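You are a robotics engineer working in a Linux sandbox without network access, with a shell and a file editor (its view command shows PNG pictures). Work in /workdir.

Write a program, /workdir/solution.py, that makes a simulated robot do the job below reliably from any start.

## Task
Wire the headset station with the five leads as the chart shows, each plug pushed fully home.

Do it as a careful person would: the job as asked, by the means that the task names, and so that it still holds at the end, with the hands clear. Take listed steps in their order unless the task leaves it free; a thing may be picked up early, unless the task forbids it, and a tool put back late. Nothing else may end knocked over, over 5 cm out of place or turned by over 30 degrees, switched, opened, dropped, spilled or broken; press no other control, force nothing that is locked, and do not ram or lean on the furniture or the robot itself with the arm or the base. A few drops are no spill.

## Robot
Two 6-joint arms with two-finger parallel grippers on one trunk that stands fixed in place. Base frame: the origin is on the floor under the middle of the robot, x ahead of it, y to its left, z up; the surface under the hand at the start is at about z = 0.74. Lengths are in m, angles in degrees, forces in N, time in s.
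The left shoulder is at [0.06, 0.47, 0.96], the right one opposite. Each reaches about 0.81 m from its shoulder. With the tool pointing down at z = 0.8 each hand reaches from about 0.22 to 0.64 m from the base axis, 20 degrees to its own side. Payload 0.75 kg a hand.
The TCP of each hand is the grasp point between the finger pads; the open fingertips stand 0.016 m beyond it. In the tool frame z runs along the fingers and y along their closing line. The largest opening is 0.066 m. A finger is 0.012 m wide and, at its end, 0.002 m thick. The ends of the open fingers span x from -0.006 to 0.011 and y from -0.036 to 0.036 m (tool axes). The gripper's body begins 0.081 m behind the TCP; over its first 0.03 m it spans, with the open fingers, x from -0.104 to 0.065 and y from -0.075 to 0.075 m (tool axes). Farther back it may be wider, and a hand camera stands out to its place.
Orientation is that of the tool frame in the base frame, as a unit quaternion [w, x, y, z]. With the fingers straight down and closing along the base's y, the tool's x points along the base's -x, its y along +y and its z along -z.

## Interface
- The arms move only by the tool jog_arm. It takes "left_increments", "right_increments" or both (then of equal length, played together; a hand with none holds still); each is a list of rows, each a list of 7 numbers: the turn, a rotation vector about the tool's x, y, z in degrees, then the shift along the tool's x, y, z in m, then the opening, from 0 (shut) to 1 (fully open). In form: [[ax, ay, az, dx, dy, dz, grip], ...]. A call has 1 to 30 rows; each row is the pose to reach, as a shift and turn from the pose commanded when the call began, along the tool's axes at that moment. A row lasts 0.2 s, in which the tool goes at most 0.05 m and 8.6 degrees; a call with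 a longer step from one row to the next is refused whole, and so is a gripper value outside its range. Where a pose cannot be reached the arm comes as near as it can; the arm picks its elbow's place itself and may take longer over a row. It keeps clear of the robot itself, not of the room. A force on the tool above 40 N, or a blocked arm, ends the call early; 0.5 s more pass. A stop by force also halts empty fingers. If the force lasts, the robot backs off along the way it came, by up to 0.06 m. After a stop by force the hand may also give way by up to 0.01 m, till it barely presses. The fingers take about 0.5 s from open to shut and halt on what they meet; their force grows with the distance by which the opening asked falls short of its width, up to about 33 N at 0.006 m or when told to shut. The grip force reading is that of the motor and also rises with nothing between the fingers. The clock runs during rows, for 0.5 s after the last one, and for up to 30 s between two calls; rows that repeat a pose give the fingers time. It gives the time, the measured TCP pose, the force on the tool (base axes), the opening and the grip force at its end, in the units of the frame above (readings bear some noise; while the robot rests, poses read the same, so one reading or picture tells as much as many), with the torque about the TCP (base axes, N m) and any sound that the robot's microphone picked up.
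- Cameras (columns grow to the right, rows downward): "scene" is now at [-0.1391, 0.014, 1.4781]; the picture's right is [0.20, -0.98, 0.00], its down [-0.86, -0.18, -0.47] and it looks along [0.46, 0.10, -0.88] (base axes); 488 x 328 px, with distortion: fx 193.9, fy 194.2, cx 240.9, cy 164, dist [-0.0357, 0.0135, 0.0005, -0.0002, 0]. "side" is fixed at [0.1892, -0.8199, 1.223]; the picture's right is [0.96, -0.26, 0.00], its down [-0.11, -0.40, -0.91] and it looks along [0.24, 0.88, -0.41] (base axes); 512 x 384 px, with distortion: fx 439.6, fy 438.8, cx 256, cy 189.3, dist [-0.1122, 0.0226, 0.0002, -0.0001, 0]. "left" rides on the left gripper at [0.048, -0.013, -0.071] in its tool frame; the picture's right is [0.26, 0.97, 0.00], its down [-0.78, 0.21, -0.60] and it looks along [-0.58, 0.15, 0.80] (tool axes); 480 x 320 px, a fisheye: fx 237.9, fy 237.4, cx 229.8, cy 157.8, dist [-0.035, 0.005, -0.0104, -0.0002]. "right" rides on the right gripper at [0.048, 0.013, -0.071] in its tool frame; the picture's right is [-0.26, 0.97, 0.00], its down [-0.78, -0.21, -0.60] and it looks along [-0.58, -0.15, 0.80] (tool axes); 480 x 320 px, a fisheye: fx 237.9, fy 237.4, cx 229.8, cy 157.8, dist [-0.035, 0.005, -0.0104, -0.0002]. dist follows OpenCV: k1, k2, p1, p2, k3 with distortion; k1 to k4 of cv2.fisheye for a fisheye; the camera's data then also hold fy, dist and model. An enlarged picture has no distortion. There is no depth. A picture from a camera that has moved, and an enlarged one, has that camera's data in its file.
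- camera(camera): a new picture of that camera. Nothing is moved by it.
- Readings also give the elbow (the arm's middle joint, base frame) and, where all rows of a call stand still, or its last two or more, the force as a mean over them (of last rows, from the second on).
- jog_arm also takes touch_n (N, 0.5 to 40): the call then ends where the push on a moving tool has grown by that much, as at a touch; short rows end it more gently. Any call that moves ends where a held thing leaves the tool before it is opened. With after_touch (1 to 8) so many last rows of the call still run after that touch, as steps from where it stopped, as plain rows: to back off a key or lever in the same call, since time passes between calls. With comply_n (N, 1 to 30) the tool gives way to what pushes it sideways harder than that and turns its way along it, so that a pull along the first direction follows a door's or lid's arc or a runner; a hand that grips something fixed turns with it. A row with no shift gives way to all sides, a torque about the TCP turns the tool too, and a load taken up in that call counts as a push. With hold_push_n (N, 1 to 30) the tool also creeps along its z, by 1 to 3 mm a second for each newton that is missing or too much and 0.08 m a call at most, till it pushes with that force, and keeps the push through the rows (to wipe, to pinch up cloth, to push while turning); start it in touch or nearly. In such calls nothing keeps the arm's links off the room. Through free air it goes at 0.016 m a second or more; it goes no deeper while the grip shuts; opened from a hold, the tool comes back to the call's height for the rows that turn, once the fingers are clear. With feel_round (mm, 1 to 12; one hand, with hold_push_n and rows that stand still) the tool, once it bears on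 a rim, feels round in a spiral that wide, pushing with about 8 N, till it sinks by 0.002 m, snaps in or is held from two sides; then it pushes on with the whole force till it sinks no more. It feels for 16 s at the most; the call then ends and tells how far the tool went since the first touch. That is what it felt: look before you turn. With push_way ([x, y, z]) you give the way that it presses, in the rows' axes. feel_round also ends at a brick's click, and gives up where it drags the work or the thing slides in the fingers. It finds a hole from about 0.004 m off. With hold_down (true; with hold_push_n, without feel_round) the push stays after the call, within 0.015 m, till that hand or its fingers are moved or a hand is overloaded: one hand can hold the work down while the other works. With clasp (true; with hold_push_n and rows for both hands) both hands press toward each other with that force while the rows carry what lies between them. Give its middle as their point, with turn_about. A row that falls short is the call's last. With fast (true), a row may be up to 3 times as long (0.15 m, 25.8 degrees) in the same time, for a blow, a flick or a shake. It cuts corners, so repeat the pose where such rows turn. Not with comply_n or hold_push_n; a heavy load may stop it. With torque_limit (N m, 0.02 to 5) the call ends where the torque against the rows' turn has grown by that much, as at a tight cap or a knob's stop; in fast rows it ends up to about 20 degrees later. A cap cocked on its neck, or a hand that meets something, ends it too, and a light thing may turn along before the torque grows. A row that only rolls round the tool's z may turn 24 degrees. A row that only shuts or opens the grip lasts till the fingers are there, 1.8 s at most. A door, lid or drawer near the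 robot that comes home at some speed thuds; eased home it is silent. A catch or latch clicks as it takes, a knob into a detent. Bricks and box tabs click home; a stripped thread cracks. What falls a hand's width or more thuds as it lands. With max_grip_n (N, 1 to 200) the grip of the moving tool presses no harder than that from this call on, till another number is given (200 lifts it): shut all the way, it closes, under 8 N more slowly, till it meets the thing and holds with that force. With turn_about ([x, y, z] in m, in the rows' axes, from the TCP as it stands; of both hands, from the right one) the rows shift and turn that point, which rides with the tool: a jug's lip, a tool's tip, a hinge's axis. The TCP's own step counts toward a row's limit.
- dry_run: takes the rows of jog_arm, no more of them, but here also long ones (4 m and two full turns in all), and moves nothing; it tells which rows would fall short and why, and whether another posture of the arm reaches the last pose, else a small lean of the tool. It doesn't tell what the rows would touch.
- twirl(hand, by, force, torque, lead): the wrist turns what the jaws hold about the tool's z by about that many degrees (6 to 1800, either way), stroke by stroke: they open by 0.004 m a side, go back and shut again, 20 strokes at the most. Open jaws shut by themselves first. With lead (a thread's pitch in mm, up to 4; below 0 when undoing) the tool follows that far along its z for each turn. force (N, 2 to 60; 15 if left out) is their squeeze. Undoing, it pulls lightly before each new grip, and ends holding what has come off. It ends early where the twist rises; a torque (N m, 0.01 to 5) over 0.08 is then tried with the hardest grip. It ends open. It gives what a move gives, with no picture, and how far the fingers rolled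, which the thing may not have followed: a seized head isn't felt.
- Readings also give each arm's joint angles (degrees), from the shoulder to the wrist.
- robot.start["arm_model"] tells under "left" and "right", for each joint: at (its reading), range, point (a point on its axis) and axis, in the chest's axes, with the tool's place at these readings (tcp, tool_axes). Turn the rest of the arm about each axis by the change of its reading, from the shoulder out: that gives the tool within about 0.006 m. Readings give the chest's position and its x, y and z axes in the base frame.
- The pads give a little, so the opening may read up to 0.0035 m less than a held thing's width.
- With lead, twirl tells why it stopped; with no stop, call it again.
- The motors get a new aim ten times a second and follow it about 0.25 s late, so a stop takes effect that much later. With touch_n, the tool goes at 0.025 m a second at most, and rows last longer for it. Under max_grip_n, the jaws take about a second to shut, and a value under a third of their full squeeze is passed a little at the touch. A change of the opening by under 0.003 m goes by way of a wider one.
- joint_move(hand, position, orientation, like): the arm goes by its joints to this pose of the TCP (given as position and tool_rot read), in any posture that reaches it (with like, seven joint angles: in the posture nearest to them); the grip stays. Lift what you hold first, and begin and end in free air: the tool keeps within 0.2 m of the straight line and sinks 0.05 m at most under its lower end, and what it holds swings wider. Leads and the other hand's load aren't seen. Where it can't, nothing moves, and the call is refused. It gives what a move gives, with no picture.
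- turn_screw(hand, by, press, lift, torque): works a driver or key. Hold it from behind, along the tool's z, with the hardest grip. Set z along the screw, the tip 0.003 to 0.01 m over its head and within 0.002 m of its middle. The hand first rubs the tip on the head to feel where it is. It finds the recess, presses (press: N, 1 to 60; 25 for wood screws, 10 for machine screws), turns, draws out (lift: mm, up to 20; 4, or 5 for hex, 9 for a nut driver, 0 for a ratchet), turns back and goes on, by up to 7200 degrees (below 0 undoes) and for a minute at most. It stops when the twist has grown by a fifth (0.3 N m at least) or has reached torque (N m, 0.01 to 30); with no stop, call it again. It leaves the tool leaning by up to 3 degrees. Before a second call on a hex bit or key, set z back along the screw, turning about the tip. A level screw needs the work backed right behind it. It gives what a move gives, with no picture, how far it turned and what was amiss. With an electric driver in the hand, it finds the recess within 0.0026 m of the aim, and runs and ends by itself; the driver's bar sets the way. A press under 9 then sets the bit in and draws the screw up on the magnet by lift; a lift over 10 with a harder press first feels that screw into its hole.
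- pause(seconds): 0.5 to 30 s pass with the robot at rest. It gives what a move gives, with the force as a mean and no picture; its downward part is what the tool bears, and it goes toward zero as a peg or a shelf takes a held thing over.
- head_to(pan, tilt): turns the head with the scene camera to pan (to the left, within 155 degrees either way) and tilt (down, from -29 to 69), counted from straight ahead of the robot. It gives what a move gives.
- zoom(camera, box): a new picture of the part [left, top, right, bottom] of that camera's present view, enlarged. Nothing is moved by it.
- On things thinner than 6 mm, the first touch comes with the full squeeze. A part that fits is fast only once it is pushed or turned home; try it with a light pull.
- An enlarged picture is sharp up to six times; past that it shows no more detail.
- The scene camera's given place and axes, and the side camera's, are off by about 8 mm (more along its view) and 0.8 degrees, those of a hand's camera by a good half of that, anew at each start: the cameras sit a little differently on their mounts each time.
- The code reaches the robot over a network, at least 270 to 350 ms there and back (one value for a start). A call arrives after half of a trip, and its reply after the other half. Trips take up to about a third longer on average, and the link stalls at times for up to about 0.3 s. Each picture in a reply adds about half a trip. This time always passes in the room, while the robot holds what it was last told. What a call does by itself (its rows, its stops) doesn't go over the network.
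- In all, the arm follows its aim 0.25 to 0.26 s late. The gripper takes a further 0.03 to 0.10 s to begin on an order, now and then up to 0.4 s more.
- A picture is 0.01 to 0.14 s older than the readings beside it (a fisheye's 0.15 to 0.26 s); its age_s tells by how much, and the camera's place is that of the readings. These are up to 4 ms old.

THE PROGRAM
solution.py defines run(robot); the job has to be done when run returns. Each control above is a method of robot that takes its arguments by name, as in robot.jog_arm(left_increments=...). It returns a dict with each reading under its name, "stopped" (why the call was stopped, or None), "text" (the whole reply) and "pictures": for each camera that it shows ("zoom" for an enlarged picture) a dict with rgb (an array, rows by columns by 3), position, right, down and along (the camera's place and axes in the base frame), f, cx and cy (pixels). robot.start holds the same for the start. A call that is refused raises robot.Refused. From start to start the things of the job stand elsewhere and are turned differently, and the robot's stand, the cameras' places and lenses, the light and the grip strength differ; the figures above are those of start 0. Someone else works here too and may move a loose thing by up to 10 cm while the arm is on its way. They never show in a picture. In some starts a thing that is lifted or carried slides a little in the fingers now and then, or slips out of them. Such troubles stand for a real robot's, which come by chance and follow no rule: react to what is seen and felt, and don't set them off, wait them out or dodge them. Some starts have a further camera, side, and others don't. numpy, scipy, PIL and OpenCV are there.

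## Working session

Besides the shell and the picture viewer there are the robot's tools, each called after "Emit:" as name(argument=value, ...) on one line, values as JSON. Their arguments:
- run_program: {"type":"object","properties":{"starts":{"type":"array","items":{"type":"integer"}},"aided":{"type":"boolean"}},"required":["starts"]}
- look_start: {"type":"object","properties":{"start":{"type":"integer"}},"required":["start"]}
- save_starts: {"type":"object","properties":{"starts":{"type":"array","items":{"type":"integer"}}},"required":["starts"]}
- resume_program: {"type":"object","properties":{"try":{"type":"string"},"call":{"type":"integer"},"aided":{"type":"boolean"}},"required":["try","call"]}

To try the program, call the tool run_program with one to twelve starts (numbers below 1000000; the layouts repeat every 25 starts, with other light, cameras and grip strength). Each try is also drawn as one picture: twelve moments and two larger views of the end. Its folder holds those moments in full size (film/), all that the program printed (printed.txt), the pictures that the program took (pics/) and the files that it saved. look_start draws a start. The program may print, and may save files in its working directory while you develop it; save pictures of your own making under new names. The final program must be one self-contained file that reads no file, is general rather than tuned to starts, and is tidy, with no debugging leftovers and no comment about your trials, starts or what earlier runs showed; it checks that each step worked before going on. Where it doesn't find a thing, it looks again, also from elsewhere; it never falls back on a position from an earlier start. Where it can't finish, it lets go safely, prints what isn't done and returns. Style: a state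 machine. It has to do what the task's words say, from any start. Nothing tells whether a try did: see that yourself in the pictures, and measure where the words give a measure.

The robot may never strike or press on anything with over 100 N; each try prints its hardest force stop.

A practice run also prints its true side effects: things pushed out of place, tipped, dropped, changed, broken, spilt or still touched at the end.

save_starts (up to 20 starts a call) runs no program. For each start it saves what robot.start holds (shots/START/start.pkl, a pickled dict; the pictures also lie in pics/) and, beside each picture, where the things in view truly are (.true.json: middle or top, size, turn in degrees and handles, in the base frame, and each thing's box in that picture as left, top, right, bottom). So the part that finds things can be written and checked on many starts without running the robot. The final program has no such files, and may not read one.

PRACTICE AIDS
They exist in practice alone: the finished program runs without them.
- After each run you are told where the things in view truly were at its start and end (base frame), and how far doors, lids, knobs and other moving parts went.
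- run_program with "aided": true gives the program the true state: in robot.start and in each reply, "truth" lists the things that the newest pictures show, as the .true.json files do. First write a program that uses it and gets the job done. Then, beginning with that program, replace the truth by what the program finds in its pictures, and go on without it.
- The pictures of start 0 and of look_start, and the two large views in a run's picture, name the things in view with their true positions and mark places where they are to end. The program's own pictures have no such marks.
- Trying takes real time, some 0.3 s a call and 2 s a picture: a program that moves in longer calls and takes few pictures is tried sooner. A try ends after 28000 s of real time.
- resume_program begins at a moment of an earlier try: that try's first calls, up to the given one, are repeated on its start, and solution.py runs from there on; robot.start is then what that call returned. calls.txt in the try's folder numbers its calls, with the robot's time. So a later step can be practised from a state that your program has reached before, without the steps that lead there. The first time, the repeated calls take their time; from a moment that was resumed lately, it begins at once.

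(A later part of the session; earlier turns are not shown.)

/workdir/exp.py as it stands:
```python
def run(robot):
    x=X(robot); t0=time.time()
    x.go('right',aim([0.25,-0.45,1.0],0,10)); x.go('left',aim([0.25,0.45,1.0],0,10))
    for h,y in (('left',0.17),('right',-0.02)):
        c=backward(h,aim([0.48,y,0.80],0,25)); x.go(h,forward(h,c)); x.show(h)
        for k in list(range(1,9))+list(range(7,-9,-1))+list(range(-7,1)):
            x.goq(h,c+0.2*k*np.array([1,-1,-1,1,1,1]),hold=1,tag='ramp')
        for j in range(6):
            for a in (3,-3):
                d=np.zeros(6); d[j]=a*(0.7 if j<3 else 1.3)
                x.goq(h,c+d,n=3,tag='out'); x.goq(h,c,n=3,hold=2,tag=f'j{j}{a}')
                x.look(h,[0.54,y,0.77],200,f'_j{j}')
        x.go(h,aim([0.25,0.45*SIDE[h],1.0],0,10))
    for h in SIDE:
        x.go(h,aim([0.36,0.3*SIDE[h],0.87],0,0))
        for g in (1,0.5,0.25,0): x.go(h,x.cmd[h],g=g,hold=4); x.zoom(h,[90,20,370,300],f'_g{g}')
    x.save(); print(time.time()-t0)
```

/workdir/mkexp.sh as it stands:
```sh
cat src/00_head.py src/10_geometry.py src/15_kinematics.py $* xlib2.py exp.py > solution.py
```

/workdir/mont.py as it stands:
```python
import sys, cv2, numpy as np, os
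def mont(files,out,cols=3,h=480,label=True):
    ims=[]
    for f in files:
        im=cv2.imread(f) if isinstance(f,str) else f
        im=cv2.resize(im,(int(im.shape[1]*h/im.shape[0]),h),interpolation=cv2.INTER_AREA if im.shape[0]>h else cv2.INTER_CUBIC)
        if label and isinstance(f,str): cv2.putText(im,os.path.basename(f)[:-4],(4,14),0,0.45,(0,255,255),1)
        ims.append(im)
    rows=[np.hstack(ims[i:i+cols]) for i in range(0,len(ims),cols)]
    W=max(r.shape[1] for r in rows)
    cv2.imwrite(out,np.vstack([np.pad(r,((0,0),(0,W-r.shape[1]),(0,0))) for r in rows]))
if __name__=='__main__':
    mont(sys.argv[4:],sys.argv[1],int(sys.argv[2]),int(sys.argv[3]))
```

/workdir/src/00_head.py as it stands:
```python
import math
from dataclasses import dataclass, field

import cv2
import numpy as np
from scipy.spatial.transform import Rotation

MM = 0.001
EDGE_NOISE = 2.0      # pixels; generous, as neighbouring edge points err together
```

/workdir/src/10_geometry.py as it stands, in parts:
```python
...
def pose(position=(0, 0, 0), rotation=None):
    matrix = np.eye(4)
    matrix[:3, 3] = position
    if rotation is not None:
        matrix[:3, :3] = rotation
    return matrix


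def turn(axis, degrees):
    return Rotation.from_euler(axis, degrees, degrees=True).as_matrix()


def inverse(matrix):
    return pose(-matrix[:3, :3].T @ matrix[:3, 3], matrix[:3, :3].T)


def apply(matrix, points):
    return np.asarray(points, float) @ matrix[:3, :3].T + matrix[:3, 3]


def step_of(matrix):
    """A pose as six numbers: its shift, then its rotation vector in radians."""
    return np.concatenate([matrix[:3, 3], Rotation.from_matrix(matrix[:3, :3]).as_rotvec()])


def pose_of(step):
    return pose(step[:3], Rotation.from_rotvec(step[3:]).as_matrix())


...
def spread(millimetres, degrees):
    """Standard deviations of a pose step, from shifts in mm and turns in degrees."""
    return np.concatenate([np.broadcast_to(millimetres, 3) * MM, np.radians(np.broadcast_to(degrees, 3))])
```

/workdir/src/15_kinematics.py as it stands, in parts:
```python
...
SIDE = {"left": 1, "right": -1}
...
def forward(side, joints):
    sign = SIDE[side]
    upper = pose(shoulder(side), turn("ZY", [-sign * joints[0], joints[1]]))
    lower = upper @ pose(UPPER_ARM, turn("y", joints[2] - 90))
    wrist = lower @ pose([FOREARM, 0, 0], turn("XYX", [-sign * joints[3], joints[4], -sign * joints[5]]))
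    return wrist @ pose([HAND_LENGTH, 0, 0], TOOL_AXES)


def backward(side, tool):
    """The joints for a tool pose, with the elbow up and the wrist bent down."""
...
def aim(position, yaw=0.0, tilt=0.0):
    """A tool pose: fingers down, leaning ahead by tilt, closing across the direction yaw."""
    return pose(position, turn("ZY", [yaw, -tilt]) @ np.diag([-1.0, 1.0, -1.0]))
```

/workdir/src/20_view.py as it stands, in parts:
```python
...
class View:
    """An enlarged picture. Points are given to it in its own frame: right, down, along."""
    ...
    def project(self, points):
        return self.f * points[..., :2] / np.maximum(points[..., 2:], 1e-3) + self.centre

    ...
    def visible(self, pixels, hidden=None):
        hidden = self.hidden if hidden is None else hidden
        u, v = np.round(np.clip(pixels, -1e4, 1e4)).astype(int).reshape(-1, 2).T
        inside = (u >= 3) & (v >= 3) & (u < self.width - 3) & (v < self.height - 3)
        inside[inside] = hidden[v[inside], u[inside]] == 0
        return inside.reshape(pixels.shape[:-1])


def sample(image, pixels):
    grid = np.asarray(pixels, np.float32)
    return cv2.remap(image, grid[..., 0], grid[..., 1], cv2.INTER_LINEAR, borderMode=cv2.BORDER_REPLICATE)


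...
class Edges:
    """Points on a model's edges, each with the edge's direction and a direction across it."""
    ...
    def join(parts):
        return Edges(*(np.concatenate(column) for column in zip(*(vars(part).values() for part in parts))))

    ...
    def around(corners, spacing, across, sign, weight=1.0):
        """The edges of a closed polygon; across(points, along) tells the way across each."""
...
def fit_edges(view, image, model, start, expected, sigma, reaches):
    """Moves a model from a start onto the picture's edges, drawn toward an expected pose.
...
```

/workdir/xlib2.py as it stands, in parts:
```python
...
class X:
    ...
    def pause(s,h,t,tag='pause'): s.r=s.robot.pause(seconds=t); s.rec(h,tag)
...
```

Emit:
run_program(starts=[0], aided=true)

```text
start 0: the program ran to its end; ended at 216 s after 160 calls; force stops 0; side effects: none; picture: runs/007_start0/film.png
truly, at the start (base frame, m): white lead middle [0.326, -0.013, 0.744]; white plug middle [0.42, 0.054, 0.745], turned -63.0 degrees; white plug middle [0.427, -0.052, 0.745], turned -91.0 degrees; red lead middle [0.372, -0.286, 0.743]; red plug middle [0.477, -0.287, 0.746], turned -104.0 degrees; red plug middle [0.465, -0.334, 0.746], turned -104.0 degrees; black lead middle [0.359, 0.052, 0.743]; black plug middle [0.45, 0.112, 0.746], turned -72.0 degrees; black plug middle [0.475, 0.098, 0.746], turned -62.0 degrees; blue lead middle [0.263, 0.228, 0.743]; blue plug middle [0.363, 0.262, 0.745], turned -84.0 degrees; blue plug middle [0.368, 0.215, 0.745], turned -84.0 degrees; yellow lead middle [0.329, -0.111, 0.743]; yellow plug middle [0.432, -0.089, 0.746], turned -91.0 degrees; yellow plug middle [0.431, -0.137, 0.746], turned -91.0 degrees
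truly, at the end (base frame, m): white lead middle [0.326, -0.013, 0.744]; white plug middle [0.42, 0.054, 0.745], turned -63.0 degrees; white plug middle [0.427, -0.052, 0.745], turned -91.0 degrees; red lead middle [0.372, -0.286, 0.743]; red plug middle [0.477, -0.287, 0.746], turned -104.0 degrees; red plug middle [0.465, -0.334, 0.746], turned -104.0 degrees; black lead middle [0.359, 0.052, 0.743]; black plug middle [0.45, 0.112, 0.746], turned -72.0 degrees; black plug middle [0.475, 0.098, 0.746], turned -62.0 degrees; blue lead middle [0.263, 0.228, 0.743]; blue plug middle [0.363, 0.262, 0.745], turned -84.0 degrees; blue plug middle [0.368, 0.215, 0.745], turned -84.0 degrees; yellow lead middle [0.329, -0.111, 0.743]; yellow plug middle [0.432, -0.089, 0.746], turned -91.0 degrees; yellow plug middle [0.431, -0.137, 0.746], turned -91.0 degrees
 9.6 p [480. 172. 804.] e_mm [0. 2. 4.] eq [ 0.25  0.72 -0.39 -0.5  -0.08  0.34] F [-7.1, 7.0, 3.2] w 0.0659 0.1
 102.1 p [480.4 -21.8 803.2] e_mm [ 0.4 -1.8  3.2] eq [ 0.13  0.33  0.05 -0.16 -0.65  0.05] F [-11.6, -16.3, 0.9] w 0.0659 0.1
128.77146768569946
```

```bash
cd /workdir; cat > src/30_faces.py <<'EOF'
# ---------------------------------------------------------------------------------------------
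# The devices. A device's frame lies in the middle of its front, level with its sockets:
# x points into the device, y to the left, z up.
# ---------------------------------------------------------------------------------------------

TABLE = 0.74
SOCKET_HEIGHT = 0.026


@dataclass(frozen=True)
class Port:
    """A socket and the label over it, in mm."""
    label: str
    y: float
    hole: tuple           # width and height; a round one has its diameter alone
    text: tuple           # the label's shift to the left, its base line, and its letters' scales


@dataclass(frozen=True)
class Device:
    name: str
    size: tuple           # depth, width, height in mm
    ink: int              # 1: light print on a dark case; -1: dark print
    ports: tuple

    def port(self, label):
        return next(port for port in self.ports if port.label == label)


DEVICES = {device.name: device for device in (
    Device("charger", (80, 85, 50), -1, (Port("INPUT", 0, (9.85, 3.6), (0.05, 11.75, 7.91, 7.36)),)),
    Device("power supply", (96, 110, 52), 1, (Port("USB", 27.05, (13.65, 5.7), (0.25, 11.8, 7.88, 7.84)),
                                              Port("DC", -27.05, (6.55,), (0.25, 11.8, 7.96, 7.86)))),
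    Device("link unit", (84, 152, 50), 1, (Port("DC", 52, (6.55,), (0.28, 11.73, 7.9, 7.55)),
                                           Port("VIDEO", 0, (15.65, 5.7), (0.14, 11.73, 7.9, 7.55)),
                                           Port("USB", -52, (13.65, 5.7), (0.04, 11.73, 7.9, 7.55)))),
    Device("mini computer", (120, 163, 56), -1, (Port("USB", 54.05, (13.7, 5.8), (0.24, 11.78, 7.87, 7.83)),
                                                 Port("VIDEO", 0, (15.7, 5.8), (0.06, 11.78, 7.87, 7.83)),
                                                 Port("LAN", -54.05, (13.45, 9.2), (0.15, 11.6, 8.12, 8.05)))),
    Device("router", (76, 90, 50), -1, (Port("LAN", 0, (13.35, 9.25), (0.13, 11.6, 7.98, 7.55)),)),
)}


def lettering(text):
    """A label's outlines, centred and of height 1, each running anticlockwise round its ink."""
    outlines, pen = [], 0
    for letter in text:
        advance, shapes = GLYPHS[letter]
        for index, shape in enumerate(shapes.split("|")):
            corners = np.array([point.split(",") for point in shape.split()], np.float32)
            anticlockwise = cv2.contourArea(corners, oriented=True) > 0
            outlines.append((corners if anticlockwise == (index == 0) else corners[::-1]) + [pen, 0])
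        pen += advance
    return [(corners - [pen / 2, 0]) / 100 for corners in outlines]


@functools.cache
def face_shapes(device):
    """What is drawn on a front: polygons (to the right and up, in mm), each with 1 if light or -1 if dark."""
    shapes = []
    for port in device.ports:
        shift, base, *scales = port.text
        shapes += [(corners * scales + [-port.y - shift, base], device.ink) for corners in lettering(port.label)]
        if len(port.hole) == 2:
            hole = np.array([[-1, -1], [1, -1], [1, 1], [-1, 1]]) * np.array(port.hole) / 2
        else:
            hole = ring(port.hole[0] / 2, 24)
        shapes.append((hole + [-port.y, 0], -1))
    return shapes


def ring(radius, count):
    angles = np.arange(count) * 2 * np.pi / count
    return radius * np.stack([np.cos(angles), np.sin(angles)], axis=1)


def on_face(points):
    """Points of a front's drawing in its device's frame."""
    return np.stack([0 * points[..., 0], -points[..., 0], points[..., 1]], axis=-1) * MM


@functools.cache
def face_edges(device):
    return Edges.join([Edges.around(on_face(corners), 0.5 * MM, lambda _, along: np.cross([-1, 0, 0], along), sign)
                       for corners, sign in face_shapes(device)])


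def band(image, fine):
    return cv2.GaussianBlur(image, (0, 0), fine) - cv2.GaussianBlur(image, (0, 0), 2.7 * fine)


@functools.lru_cache(maxsize=400)
def face_pattern(device, port, density, roll):
    """The drawing round a port as a picture with so many pixels a mm; also the port's place in it."""
    half, above, below = (round(density * length) + 12 for length in (74, 22, 8))
    pattern = np.zeros((above + below, 2 * half), np.float32)
    for sign in (1, -1):
        outlines = [((corners + [port.y, 0]) @ turn("z", roll)[:2, :2].T * [density, -density] + [half, above]) * 16
                    for corners, shade in face_shapes(device) if shade == sign and abs(corners[0, 0] + port.y) < 74]
        layer = np.zeros(pattern.shape, np.uint8)
        cv2.fillPoly(layer, [np.round(corners).astype(np.int32) for corners in outlines], 255, cv2.LINE_AA, 4)
        pattern += layer / 255 * sign
    return band(pattern, 1.3), (half, above)


def search_face(view, device, port, expected, slack, sizes, rolls):
    """The likeliest poses of a front whose port appears within slack of where it is expected."""
    density = 2.0
    at_port = expected @ pose([0, port.y * MM, 0])
    reach = round(slack / MM * density)
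    half, above, below = (round(density * max(sizes) * length) + 13 + reach for length in (74, 22, 8))
    grid = np.stack(np.meshgrid(np.arange(-half, half), np.arange(above, -below, -1)), axis=-1) / density
    pixels = view.project(apply(at_port, on_face(grid)))
    seen = view.visible(pixels).astype(np.float32)
    shrink = view.f / at_port[2, 3] * MM / density
    detail = band(sample(cv2.GaussianBlur(view.grey, (0, 0), 0.4 * shrink), pixels), 1.3)
    detail *= cv2.erode(seen, np.ones((5, 5))) / np.sqrt(cv2.GaussianBlur(detail ** 2 * seen, (0, 0), 7) + 2)
    found = []
    for size, roll in itertools.product(sizes, rolls):
        pattern, (u, v) = face_pattern(device, port, round(density * size, 3), roll)
        window = np.s_[above - v - reach:above - v + reach + pattern.shape[0],
                       half - u - reach:half - u + reach + pattern.shape[1]]
        score = cv2.matchTemplate(detail[window], pattern, cv2.TM_CCORR)
        score /= size * np.sqrt(cv2.matchTemplate(seen[window], pattern ** 2, cv2.TM_CCORR).clip(0) + 4)
        _, best, _, (right, down) = cv2.minMaxLoc(score)
        place = apply(at_port, on_face(np.array([right - reach, reach - down]) / density)) / size
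        found.append((best, pose(place, at_port[:3, :3] @ turn("x", -roll)) @ pose([0, -port.y * MM, 0])))
    return [placed for _, placed in sorted(found, key=lambda item: -item[0])[:3]]


def fit_face(view, device, port, expected, sure):
    """The pose of a device's front in a view, or None. Sure: it was fitted in a view much like this one."""
    at_port = pose([0, port.y * MM, 0])
    whole = face_edges(device)
    edges = Edges(whole.points - at_port[:3, 3], whole.along, whole.across, whole.sign, whole.weight)
    if sure:
        starts = search_face(view, device, port, expected, 8 * MM, (0.96, 1.0, 1.04), (0,))[:2]
        sigma = spread(4, 1.2)
    else:
        starts = search_face(view, device, port, expected, 40 * MM, np.exp(np.arange(-6, 7) * 0.045), (-6, -2, 2, 6))
        sigma = spread(25, 5)
    reaches = np.array([1.5, 1.2, 1.0, 0.8, 0.6, 0.5, 0.4]) * MM
    fits = [fit_edges(view, view.grey, lambda _: edges, start @ at_port, expected @ at_port, sigma, reaches)
            for start in starts]
    fit = max(fits, key=lambda fit: fit.count * fit.share)
    if fit.share < 0.55 or fit.count < 100:
        return None
    return Fit(fit.pose @ inverse(at_port), fit.share, fit.count, fit.sigma)


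EOF
sed -i 's/^import math/import functools\nimport itertools\nimport math/' src/00_head.py
cat > dev.py <<'EOF'
import glob,pickle,time,sys,os
for _f in sorted(glob.glob('/workdir/src/*.py')): exec(compile(open(_f).read(),_f,'exec'))
from mont import mont
np.set_printoptions(precision=2,suppress=True,linewidth=200)
def load(f): return pickle.load(open(f,'rb'))
def six(T): return step_of(T)/spread(1,1)
def bgr(v,gain=1.4): return np.clip(v.rgb*gain,0,255).astype(np.uint8)[...,::-1].copy()
def draw(im,v,P,col=(0,255,0),k=1):
    for u,w in v.project(P):
        if abs(u)<5000 and abs(w)<5000: cv2.circle(im,(int(((u+.5)*k-.5)*16),int(((w+.5)*k-.5)*16)),8,col,-1,cv2.LINE_AA,4)
EOF
cat > an1.py <<'EOF'
from dev import *
L=load('runs/007_start0/log.pkl')
for h in SIDE:
    R=[l for l in L if l['h']==h and l['tag']=='ramp']; c=R[-1]['qc']
    print(h,'c',c)
    for l in R[::2]: print('  ',round((l['qc']-c)[0],1),'e',l['qc']-l['q'],'q',l['q']-c)
    dev=DEVICES['power supply' if h=='left' else 'link unit']; ref=None
    for f in sorted(glob.glob(f'runs/007_start0/v/*{h}_j*.pkl')):
        d=load(f); v=View(d['pic']); t=time.time()
        r=fit_face(v,dev,dev.ports[1],inverse(v.pose)@pose([0.54,0.165 if h=='left' else -0.01,0.766]),False)
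        if r is None: print('none'); continue
        B=v.pose@r.pose
        if ref is None: ref=B; print(six(B),time.time()-t,r.sigma/spread(1,1))
        true=ref@inverse(r.pose)@inverse(v.pose)@d['log']['meas']
        l=d['log']; print(l['tag'],'e',l['qc']-l['q'],'true-read q',backward(h,true)-l['q'],'dev mm',six(B)-six(ref),round(r.share,2))
EOF
python3 an1.py
```

```text
left c [ 41.79  34.6   95.21 -29.66  34.69  64.1 ]
   0.2 e [ 0.25  0.43 -0.16 -0.38 -0.09  0.5 ] q [-0.05 -0.63 -0.04  0.58  0.29 -0.3 ]
   0.6 e [ 0.16  0.01 -0.35 -0.15 -0.07  0.29] q [ 0.44 -0.61 -0.25  0.75  0.67  0.31]
   1.0 e [ 0.17 -0.38 -0.25 -0.33 -0.13  0.31] q [ 0.83 -0.62 -0.75  1.33  1.13  0.69]
   1.4 e [ 0.06 -0.77 -0.22  0.29 -0.14 -0.05] q [ 1.34 -0.63 -1.18  1.11  1.54  1.45]
   1.4 e [-0.08 -0.7  -0.09  0.02 -0.13 -0.32] q [ 1.48 -0.7  -1.31  1.38  1.53  1.72]
   1.0 e [-0.15 -0.29  0.36 -0.69 -0.27  0.27] q [ 1.15 -0.71 -1.36  1.69  1.27  0.73]
   0.6 e [-0.23  0.09  0.58 -0.28 -0.26  0.07] q [ 0.83 -0.69 -1.18  0.88  0.86  0.53]
   0.2 e [-0.23  0.46  0.59 -0.41 -0.55  0.01] q [ 0.43 -0.66 -0.79  0.61  0.75  0.19]
   -0.2 e [-0.19  0.81  0.42 -0.18 -0.15 -0.21] q [-0.01 -0.61 -0.22 -0.02 -0.05  0.01]
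   -0.6 e [-0.16  0.73  0.55 -0.7  -0.21  0.44] q [-0.44 -0.13  0.05  0.1  -0.39 -1.04]
   -1.0 e [-0.18  0.74  0.61 -0.64 -0.38  0.14] q [-0.82  0.26  0.39 -0.36 -0.62 -1.14]
   -1.4 e [-0.26  0.62  0.62 -0.52 -0.6   0.19] q [-1.14  0.78  0.78 -0.88 -0.8  -1.59]
   -1.4 e [-0.01  0.56  0.32 -0.34 -0.18  0.28] q [-1.39  0.84  1.08 -1.06 -1.22 -1.68]
   -1.0 e [-0.02  0.12 -0.   -0.12 -0.18 -0.09] q [-0.98  0.88  1.   -0.88 -0.82 -0.91]
   -0.6 e [ 0.17 -0.33 -0.14 -0.51 -0.32  0.5 ] q [-0.77  0.93  0.74 -0.09 -0.28 -1.1 ]
   -0.2 e [ 0.14 -0.67 -0.4   0.05  0.02  0.28] q [-0.34  0.87  0.6  -0.25 -0.22 -0.48]
[538.74 162.91 764.24   2.45  -0.26  -3.41] 0.26111674308776855 [0.57 0.06 0.25 0.33 0.75 0.73]
j03 e [-0.15 -0.82 -0.03 -0.42 -0.31  0.34] true-read q [ 0. -0.  0. -0. -0. -0.] dev mm [0. 0. 0. 0. 0. 0.] 1.0
j0-3 e [ 0.2  -0.77  0.05  0.02  0.03 -0.17] true-read q [-0.05 -0.08  0.13 -0.05 -0.16 -0.05] dev mm [-0.12 -0.17 -0.28  0.05  0.06  0.08] 0.97
j13 e [ 0.11 -1.22 -0.07 -0.39 -0.16  0.37] true-read q [-0.05 -0.07  0.18 -0.11 -0.24 -0.03] dev mm [-0.05 -0.23 -0.05  0.05  0.08  0.13] 0.98
j1-3 e [ 0.06  0.37  0.19 -0.02 -0.26  0.09] true-read q [ 0.01 -0.06 -0.08  0.28  0.06 -0.3 ] dev mm [ 0.13  0.71 -0.62  0.08 -0.06  0.08] 1.0
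j23 e [ 0.06  0.36 -0.22 -0.26 -0.34 -0.  ] true-read q [-0.06 -0.15  0.12  0.27 -0.16 -0.4 ] dev mm [ 0.24  0.3  -0.57  0.14 -0.04  0.19] 0.99
j2-3 e [ 0.01  0.3   0.29 -0.18 -0.13  0.03] true-read q [ 0.04 -0.05 -0.05  0.2   0.03 -0.16] dev mm [ 0.27  0.77 -0.48  0.08 -0.04  0.05] 1.0
j33 e [-0.05  0.28  0.18 -0.22 -0.1  -0.14] true-read q [ 0.04 -0.08 -0.02  0.25  0.07 -0.22] dev mm [ 0.5   0.59 -0.5   0.07 -0.08  0.05] 1.0
j3-3 e [-0.05  0.25  0.17  0.16 -0.23  0.05] true-read q [ 0.04 -0.1   0.01  0.2   0.02 -0.16] dev mm [ 0.44  0.62 -0.6   0.09 -0.04  0.05] 1.0
j43 e [-0.06  0.22  0.19 -0.02 -0.52 -0.24] true-read q [ 0.   -0.1  -0.    0.26  0.01 -0.3 ] dev mm [ 0.31  0.59 -0.65  0.09 -0.06  0.11] 1.0
j4-3 e [-0.06  0.2   0.14 -0.38  0.    0.28] true-read q [ 0.04 -0.05 -0.05  0.18  0.05 -0.15] dev mm [ 0.27  0.72 -0.48  0.07 -0.04  0.04] 1.0
j53 e [-0.05  0.17  0.19 -0.2  -0.21 -0.38] true-read q [ 0.03 -0.05 -0.03  0.21 -0.   -0.19] dev mm [ 0.3   0.75 -0.37  0.09 -0.04  0.08] 1.0
j5-3 e [-0.1   0.14  0.17 -0.08 -0.28  0.07] true-read q [ 0.05 -0.05 -0.03  0.17  0.04 -0.12] dev mm [ 0.41  0.71 -0.41  0.06 -0.04  0.04] 1.0
right c [ 53.28  54.79  55.32 -23.91  56.71  64.22]
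   0.2 e [ 0.23 -0.17  0.48 -0.16 -0.56  0.44] q [-0.03 -0.03 -0.68  0.36  0.76 -0.24]
   0.6 e [ 0.3  -0.65  0.8  -0.17 -0.81  0.7 ] q [ 0.3   0.05 -1.4   0.77  1.41 -0.1 ]
   1.0 e [ 0.17 -0.95  0.24  0.2  -0.27  0.42] q [ 0.83 -0.05 -1.24  0.8   1.27  0.58]
   1.4 e [ 0.06 -1.26 -0.18  0.31  0.05 -0.23] q [ 1.34 -0.14 -1.22  1.09  1.35  1.63]
   1.4 e [-0.08 -1.24  0.14  0.07 -0.29 -0.25] q [ 1.48 -0.16 -1.54  1.33  1.69  1.65]
   1.0 e [-0.15 -0.96  0.78 -0.2  -0.78 -0.11] q [ 1.15 -0.04 -1.78  1.2   1.78  1.11]
   0.6 e [-0.12 -0.5   0.85 -0.21 -0.5   0.03] q [ 0.72 -0.1  -1.45  0.81  1.1   0.57]
   0.2 e [-0.21 -0.16  1.01 -0.15 -0.74  0.  ] q [ 0.41 -0.04 -1.21  0.35  0.94  0.2 ]
   -0.2 e [-0.17  0.12  1.15 -0.34 -0.73  0.04] q [-0.03  0.08 -0.95  0.14  0.53 -0.24]
   -0.6 e [-0.18  0.23  0.6  -0.1  -0.26  0.04] q [-0.42  0.37  0.   -0.5  -0.34 -0.64]
   -1.0 e [-0.12  0.41  0.7  -0.43 -0.31  0.13] q [-0.88  0.59  0.3  -0.57 -0.69 -1.13]
   -1.4 e [-0.11  0.15  1.07 -0.4  -0.69  0.27] q [-1.29  1.25  0.33 -1.   -0.71 -1.67]
   -1.4 e [ 0.03 -0.28  0.92 -0.2  -0.71  0.21] q [-1.43  1.68  0.48 -1.2  -0.69 -1.61]
   -1.0 e [ 0.21 -0.74  0.57  0.15 -0.26  0.06] q [-1.21  1.74  0.43 -1.15 -0.74 -1.06]
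   -0.6 e [ 0.15 -1.05  0.12 -0.06 -0.3   0.03] q [-0.75  1.65  0.48 -0.54 -0.3  -0.63]
   -0.2 e [ 0.14 -1.45  0.21 -0.   -0.28  0.23] q [-0.34  1.65 -0.01 -0.2   0.08 -0.43]
[539.94  -6.33 773.87  -1.07   0.27  -0.22] 0.2660806179046631 [0.39 0.04 0.13 0.17 0.68 0.49]
j03 e [-0.16 -1.61  0.54 -0.27 -0.58  0.36] true-read q [-0.  0.  0. -0. -0.  0.] dev mm [0. 0. 0. 0. 0. 0.] 0.85
j0-3 e [ 0.04 -1.57  1.   -0.04 -0.9   0.13] true-read q [ 0.01  0.06 -0.17  0.1   0.14 -0.08] dev mm [ 0.13 -0.26 -0.    0.01 -0.08  0.  ] 0.86
j13 e [ 0.03 -1.87  0.75 -0.14 -0.51 -0.  ] true-read q [ 0.    0.12 -0.21  0.04  0.11 -0.03] dev mm [-0.15 -0.24  0.23  0.01 -0.03  0.03] 0.86
j1-3 e [ 0.03 -0.51  0.97 -0.2  -0.69  0.34] true-read q [ 0.02  0.15 -0.5   0.2   0.43 -0.23] dev mm [ 0.08 -0.68 -0.65  0.05 -0.13 -0.  ] 0.86
j23 e [-0.01 -0.43 -0.11 -0.15 -0.5   0.06] true-read q [ 0.04 -0.01 -0.08  0.11  0.16 -0.05] dev mm [ 0.61 -0.3  -0.24  0.01 -0.1   0.01] 0.84
j2-3 e [-0.02 -0.5   0.65 -0.02 -0.26  0.07] true-read q [ 0.04  0.1  -0.35  0.13  0.31 -0.15] dev mm [ 0.21 -0.65 -0.5   0.04 -0.08 -0.01] 0.86
j33 e [-0.03 -0.44  0.61 -0.22 -0.52  0.09] true-read q [ 0.02  0.06 -0.27  0.18  0.27 -0.17] dev mm [ 0.32 -0.49 -0.39  0.02 -0.13 -0.01] 0.86
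j3-3 e [-0.02 -0.6   0.9   0.04 -0.58  0.25] true-read q [ 0.01  0.08 -0.35  0.23  0.33 -0.26] dev mm [ 0.25 -0.54 -0.52  0.04 -0.16 -0.04] 0.86
j43 e [ 0.02 -0.51  0.62 -0.16 -1.04  0.21] true-read q [ 0.02  0.07 -0.32  0.2   0.34 -0.18] dev mm [ 0.39 -0.47 -0.48  0.04 -0.15  0.01] 0.85
j4-3 e [-0.   -0.56  0.47 -0.1   0.46  0.17] true-read q [ 0.04  0.2  -0.56  0.16  0.41 -0.2 ] dev mm [-0.03 -0.92 -0.53  0.04 -0.09 -0.01] 0.86
j53 e [-0.01 -0.55  0.51 -0.08 -0.21 -0.29] true-read q [ 0.    0.14 -0.41  0.19  0.32 -0.22] dev mm [-0.01 -0.6  -0.33  0.03 -0.12 -0.02] 0.86
j5-3 e [-0.03 -0.62  0.75 -0.1  -0.67  0.64] true-read q [ 0.02  0.15 -0.43  0.16  0.36 -0.17] dev mm [ 0.09 -0.6  -0.39  0.05 -0.11  0.01] 0.86
```

```bash
cd /workdir
cat > an2.py <<'EOF'
from dev import *
def jac(h,q):
    T=forward(h,q); J=np.zeros((6,6))
    for j in range(6):
        d=np.zeros(6); d[j]=1e-3; U=forward(h,q+d); J[:3,j]=(U-T)[:3,3]; J[3:,j]=Rotation.from_matrix(U[:3,:3]@T[:3,:3].T).as_rotvec()
    return J/np.radians(1e-3)
if __name__=='__main__':
  L=load('runs/007_start0/log.pkl')
  for h in SIDE:
    R=[l for l in L if l['h']==h and l['tag']=='ramp']; c=R[-1]['qc']
    if h=='right':
      for l in R[:20]: print('  ',round((l['qc']-c)[0],1),'e',l['qc']-l['q'],'tau',-jac(h,l['q']).T@np.r_[l['F'],l['M']],'p',(l['meas']-l['cmd'])[:3,3]*1000)
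    R=[l for l in L if l['h']==h and l['tag'][:1] in 'rjo' and l['tag']]
    E=np.array([l['qc']-l['q'] for l in R]); T=np.array([-jac(h,l['q']).T@np.r_[l['F'],l['M']] for l in R])
    for j in range(6):
        k=np.polyfit(E[:,j],T[:,j],1); print(h,j,'kp',k,'corr',np.corrcoef(E[:,j],T[:,j])[0,1].round(2),'tau range',np.percentile(T[:,j],[3,97]))
EOF
python3 an2.py
```

```text
left 0 kp [2.24 0.13] corr 0.71 tau range [-0.67  0.83]
left 1 kp [2.11 0.03] corr 0.83 tau range [-2.49  2.49]
left 2 kp [ 5.66 -1.11] corr 0.86 tau range [-3.74  2.44]
left 3 kp [-0.05 -0.05] corr -0.08 tau range [-0.3   0.21]
left 4 kp [-0.75 -0.41] corr -0.14 tau range [-1.81  0.79]
left 5 kp [ 0.08 -0.01] corr 0.46 tau range [-0.1   0.07]
   0.2 e [ 0.23 -0.17  0.48 -0.16 -0.56  0.44] tau [ 1.39 -2.12 -4.95 -0.28 -3.62  0.01] p [ 1.81 -1.73  0.45]
   0.4 e [ 0.15 -0.4   0.89 -0.04 -1.    0.62] tau [ 1.65 -2.27 -5.28 -0.21 -3.82  0.07] p [ 1.63 -1.54  0.2 ]
   0.6 e [ 0.3  -0.65  0.8  -0.17 -0.81  0.7 ] tau [ 0.01 -0.21 -1.5  -0.12 -1.3   0.04] p [ 2.09 -2.74 -3.06]
   0.8 e [ 0.19 -0.76  0.44  0.01 -0.48  0.44] tau [ 0.77 -0.65 -1.19  0.05 -0.84  0.01] p [ 0.96 -2.82 -5.92]
   1.0 e [ 0.17 -0.95  0.24  0.2  -0.27  0.42] tau [ 0.64 -1.07 -1.28  0.03 -0.65  0.05] p [ 0.66 -3.39 -8.79]
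   1.2 e [ 0.19 -1.17  0.11  0.06 -0.11  0.5 ] tau [ 0.2  -2.33 -2.45 -0.23 -1.16  0.06] p [  0.08  -3.85 -11.96]
   1.4 e [ 0.06 -1.26 -0.18  0.31  0.05 -0.23] tau [ 0.64 -2.91 -3.05 -0.3  -1.42  0.01] p [ -1.08  -3.99 -14.23]
   1.6 e [ 0.11 -1.55  0.    0.33 -0.13  0.03] tau [ 1.01 -3.47 -3.44 -0.17 -1.58  0.04] p [ -0.71  -4.81 -16.41]
   1.4 e [-0.08 -1.24  0.14  0.07 -0.29 -0.25] tau [ 0.8  -3.05 -3.53 -0.43 -1.8  -0.07] p [ -2.28  -2.49 -12.63]
   1.2 e [-0.24 -1.04  0.29  0.06 -0.18 -0.34] tau [ 0.35 -1.84 -2.5  -0.35 -1.38 -0.03] p [-2.82  0.05 -9.56]
   1.0 e [-0.15 -0.96  0.78 -0.2  -0.78 -0.11] tau [ 0.06 -0.67 -1.15 -0.2  -0.82 -0.04] p [-2.04 -0.09 -6.49]
   0.8 e [-0.05 -0.67  0.63 -0.44 -0.32  0.18] tau [-1.57  2.25  3.61  0.04  2.26 -0.05] p [-1.14  0.98 -4.22]
   0.6 e [-0.12 -0.5   0.85 -0.21 -0.5   0.03] tau [-0.71  1.34  1.19 -0.05  0.45 -0.02] p [-0.51  1.86 -0.96]
   0.4 e [-0.17 -0.23  0.71 -0.19 -0.41 -0.1 ] tau [-0.74  2.33  2.92  0.12  1.52 -0.08] p [-0.67  2.46  1.2 ]
   0.2 e [-0.21 -0.16  1.01 -0.15 -0.74  0.  ] tau [ 0.11  0.05 -2.02 -0.34 -1.75 -0.07] p [-0.39  3.07  3.55]
   0.0 e [-0.21  0.06  1.09 -0.16 -0.62  0.07] tau [-0.69  2.31  1.97  0.11  0.75 -0.04] p [0.4 4.2 6.4]
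   -0.2 e [-0.17  0.12  1.15 -0.34 -0.73  0.04] tau [-0.44  2.19  1.42  0.01  0.23 -0.1 ] p [0.42 4.24 7.14]
   -0.4 e [-0.16  0.19  0.59 -0.52 -0.26  0.1 ] tau [ 0.83 -0.32 -2.74 -0.23 -2.26 -0.06] p [-0.74  3.8   4.68]
   -0.6 e [-0.18  0.23  0.6  -0.1  -0.26  0.04] tau [ 0.48  0.63 -1.25 -0.02 -1.27 -0.03] p [0.22 3.56 5.61]
   -0.8 e [-0.2   0.29  0.85 -0.31 -0.58 -0.09] tau [-0.91  2.46  2.03  0.05  0.7  -0.04] p [0.01 4.15 7.24]
right 0 kp [1.79 0.23] corr 0.35 tau range [-1.01  1.48]
right 1 kp [1.85 0.94] corr 0.64 tau range [-3.16  2.37]
right 2 kp [ 2.84 -2.55] corr 0.38 tau range [-4.51  2.98]
right 3 kp [-0.11 -0.08] corr -0.1 tau range [-0.37  0.25]
right 4 kp [1.71 0.22] corr 0.35 tau range [-3.34  2.1 ]
right 5 kp [ 0.11 -0.03] corr 0.52 tau range [-0.09  0.07]
```

```bash
cd /workdir; cat > src/50_arm.py <<'EOF'
# ---------------------------------------------------------------------------------------------
# Moving an arm whose joints are soft and stick
# ---------------------------------------------------------------------------------------------

ROW_SHIFT, ROW_TURN = 0.048, math.radians(8.3)
FULL_OPENING = 0.066


def jacobian(side, joints):
    """How the TCP shifts (m) and turns (rad) in the base frame, per degree of each joint."""
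    here, columns = forward(side, joints), []
    for change in np.eye(6) * 0.01:
        there = forward(side, joints + change)
        columns.append(step_of(pose(there[:3, 3] - here[:3, 3], there[:3, :3] @ here[:3, :3].T)) / 0.01)
    return np.array(columns).T


def line(start, end, shift=0.028, degrees=5.5):
    """Poses from start, left out, to end, in steps no longer than those given."""
    whole = step_of(inverse(start) @ end)
    count = math.ceil(max(np.linalg.norm(whole[:3]) / shift, math.degrees(np.linalg.norm(whole[3:])) / degrees, 1))
    return [start @ pose_of(whole * k / count) for k in range(1, count + 1)]


class Arm:
    """One arm. Each joint trails its command by sag + drag the way it moves; both are learnt as it goes."""

    def __init__(self, robot, side):
        self.robot, self.side = robot, side
        self.read(robot.start)
        self.command = self.pose.copy()
        self.opening = min(self.width, FULL_OPENING)
        self.trail = np.array([[0, 0.17], [-0.2, 0.75], [0.1, 0.4], [0, 0.2], [-0.1, 0.25], [0, 0.25]])
        self.doubt = np.array([np.diag([0.1, 0.06]) ** 2 * scale for scale in (1, 10, 5, 2, 3, 2)])

    def read(self, reply):
        w, x, y, z = reply[self.side + "_tool_rot"]
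        told = pose(reply[self.side + "_position"], Rotation.from_quat([x, y, z, w]).as_matrix())
        joints = np.delete(np.array(reply[self.side + "_joint angles"], float), 2)
        model, slope = forward(self.side, joints), jacobian(self.side, joints)[:3]
        gain = slope.T @ np.linalg.inv(slope @ slope.T + np.eye(3) * (0.1 * MM / 0.05) ** 2)
        self.joints = joints + gain @ (told - model)[:3, 3]
        self.pose = forward(self.side, self.joints)
        self.width = reply[self.side + "_width"]
        self.force = np.array(reply[self.side + "_wrist_force"])
        self.reply = reply

    def play(self, poses, **options):
        """Commands these poses as they are, one a row. False if the arm was stopped or fell short."""
        rows, last = [], self.command
        for goal in poses:
            rows += line(last, goal, ROW_SHIFT, math.degrees(ROW_TURN))
            last = goal
        for first in range(0, len(rows), 30):
            part = rows[first:first + 30]
            steps = [step_of(inverse(self.command) @ goal) for goal in part]
            grip = self.opening / FULL_OPENING
            increments = [[*map(math.degrees, step[3:]), *map(float, step[:3]), grip] for step in steps]
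            reply = self.robot.jog_arm(**{self.side + "_increments": increments}, **options)
            self.read(reply)
            self.command = part[-1]
            if reply["stopped"] or "out of reach" in reply["text"]:
                self.command = self.pose.copy()
                return False
        return True

    def follow(self, path, learn=True, **options):
        """Takes the tool itself through these poses, by commanding each joint ahead of them."""
        start = self.joints
        joints = np.array([start] + [backward(self.side, goal) for goal in path])
        joints = np.degrees(np.unwrap(np.radians(joints), axis=0))
        ways = np.sign(np.diff(joints, axis=0)) * (np.abs(np.diff(joints, axis=0)) * len(path) > 0.03)
        sag, drag = self.trail.T
        aims = [joints[0] + sag + drag * ways[0]] + list(joints[1:] + sag + drag * ways)
        aims += [aims[-1]] * 2 + [joints[-1] + sag]
        done = self.play([forward(self.side, aim) for aim in aims], **options)
        if done and learn:
            self.learn(aims[-2] - self.joints, ways[-1], self.joints - start, joints[-1] - joints[-min(6, len(joints))])
        return done

    def learn(self, behind, ways, moved, lately):
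        travel = min(np.abs(moved[:3]).max() / 15, 1.5)
        for joint in range(6):
            self.doubt[joint] += np.diag([0.02 + 0.2 * travel, 0.01 + 0.05 * travel]) ** 2 * (3 if joint == 1 else 1)
            if ways[joint] * lately[joint] > 0.06:
                seen = np.array([1, ways[joint]])
                gain = self.doubt[joint] @ seen / (seen @ self.doubt[joint] @ seen + 0.05 ** 2)
                self.trail[joint] += gain * np.clip(behind[joint] - seen @ self.trail[joint], -0.8, 0.8)
                self.doubt[joint] -= np.outer(gain, seen @ self.doubt[joint])
        self.trail[:, 1] = np.clip(self.trail[:, 1], 0.03, 1.6)

    def move(self, goal, shift=0.028, **options):
        return self.follow(line(self.pose, goal, shift), **options)

    def grip(self, opening, rows=3, **options):
        self.opening = min(max(opening, 0.0), FULL_OPENING)
        return self.play([self.command] * rows, **options)


EOF
cat > exp.py <<'EOF'
def run(robot):
    t0=time.time(); rng=np.random.default_rng(0); log=[]
    A={h:Arm(robot,h) for h in SIDE}
    for h in SIDE: A[h].move(aim([0.25,0.45*SIDE[h],1.0],0,10))
    for h,y,tilt in (('left',0.33,12),('left',0.06,25),('right',-0.03,25)):
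        a=A[h]; G=aim([0.47,y,0.81],0,tilt); f=open('out.txt','a'); print(h,y,file=f)
        for k in range(16):
            d=np.zeros(3) if k==0 else rng.normal(size=3)*[3,1,0.5][k%3]*MM
            G=(pose(d)@(a.pose if k else G)); q0=a.joints
            a.move(G); e=(a.pose-G)[:3,3]/MM; qe=a.joints-backward(h,G); p=a.pose
            if k%4==3: a.read(robot.pause(seconds=1.0))
            print(d/MM,'err',e,'dq',backward(h,G)-q0,'qe',qe,'creep',(a.pose-p)[:3,3]/MM if k%4==3 else '',file=f)
        print(a.trail.T,file=f); f.close()
        if y==0.06: a.move(aim([0.25,0.45*SIDE[h],1.0],0,10))
    print(time.time()-t0)
EOF
sh mkexp.sh src/50_arm.py
```

```text
(no output)
```

Emit:
run_program(starts=[0], aided=true)

```text
start 0: the program ran to its end; ended at 132 s after 63 calls; force stops 0; side effects: none; picture: runs/008_start0/film.png
truly, at the start (base frame, m): white lead middle [0.326, -0.013, 0.744]; white plug middle [0.42, 0.054, 0.745], turned -63.0 degrees; white plug middle [0.427, -0.052, 0.745], turned -91.0 degrees; red lead middle [0.372, -0.286, 0.743]; red plug middle [0.477, -0.287, 0.746], turned -104.0 degrees; red plug middle [0.465, -0.334, 0.746], turned -104.0 degrees; black lead middle [0.359, 0.052, 0.743]; black plug middle [0.45, 0.112, 0.746], turned -72.0 degrees; black plug middle [0.475, 0.098, 0.746], turned -62.0 degrees; blue lead middle [0.263, 0.228, 0.743]; blue plug middle [0.363, 0.262, 0.745], turned -84.0 degrees; blue plug middle [0.368, 0.215, 0.745], turned -84.0 degrees; yellow lead middle [0.329, -0.111, 0.743]; yellow plug middle [0.432, -0.089, 0.746], turned -91.0 degrees; yellow plug middle [0.431, -0.137, 0.746], turned -91.0 degrees
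truly, at the end (base frame, m): white lead middle [0.326, -0.013, 0.744]; white plug middle [0.42, 0.054, 0.745], turned -63.0 degrees; white plug middle [0.427, -0.052, 0.745], turned -91.0 degrees; red lead middle [0.372, -0.286, 0.743]; red plug middle [0.477, -0.287, 0.746], turned -104.0 degrees; red plug middle [0.465, -0.334, 0.746], turned -104.0 degrees; black lead middle [0.359, 0.052, 0.743]; black plug middle [0.45, 0.112, 0.746], turned -72.0 degrees; black plug middle [0.475, 0.098, 0.746], turned -62.0 degrees; blue lead middle [0.263, 0.228, 0.743]; blue plug middle [0.363, 0.262, 0.745], turned -84.0 degrees; blue plug middle [0.368, 0.215, 0.745], turned -84.0 degrees; yellow lead middle [0.329, -0.111, 0.743]; yellow plug middle [0.432, -0.089, 0.746], turned -91.0 degrees; yellow plug middle [0.431, -0.137, 0.746], turned -91.0 degrees; wiring chart middle [0.805, -0.017, 0.873], turned -87.0 degrees
123.09757041931152
```

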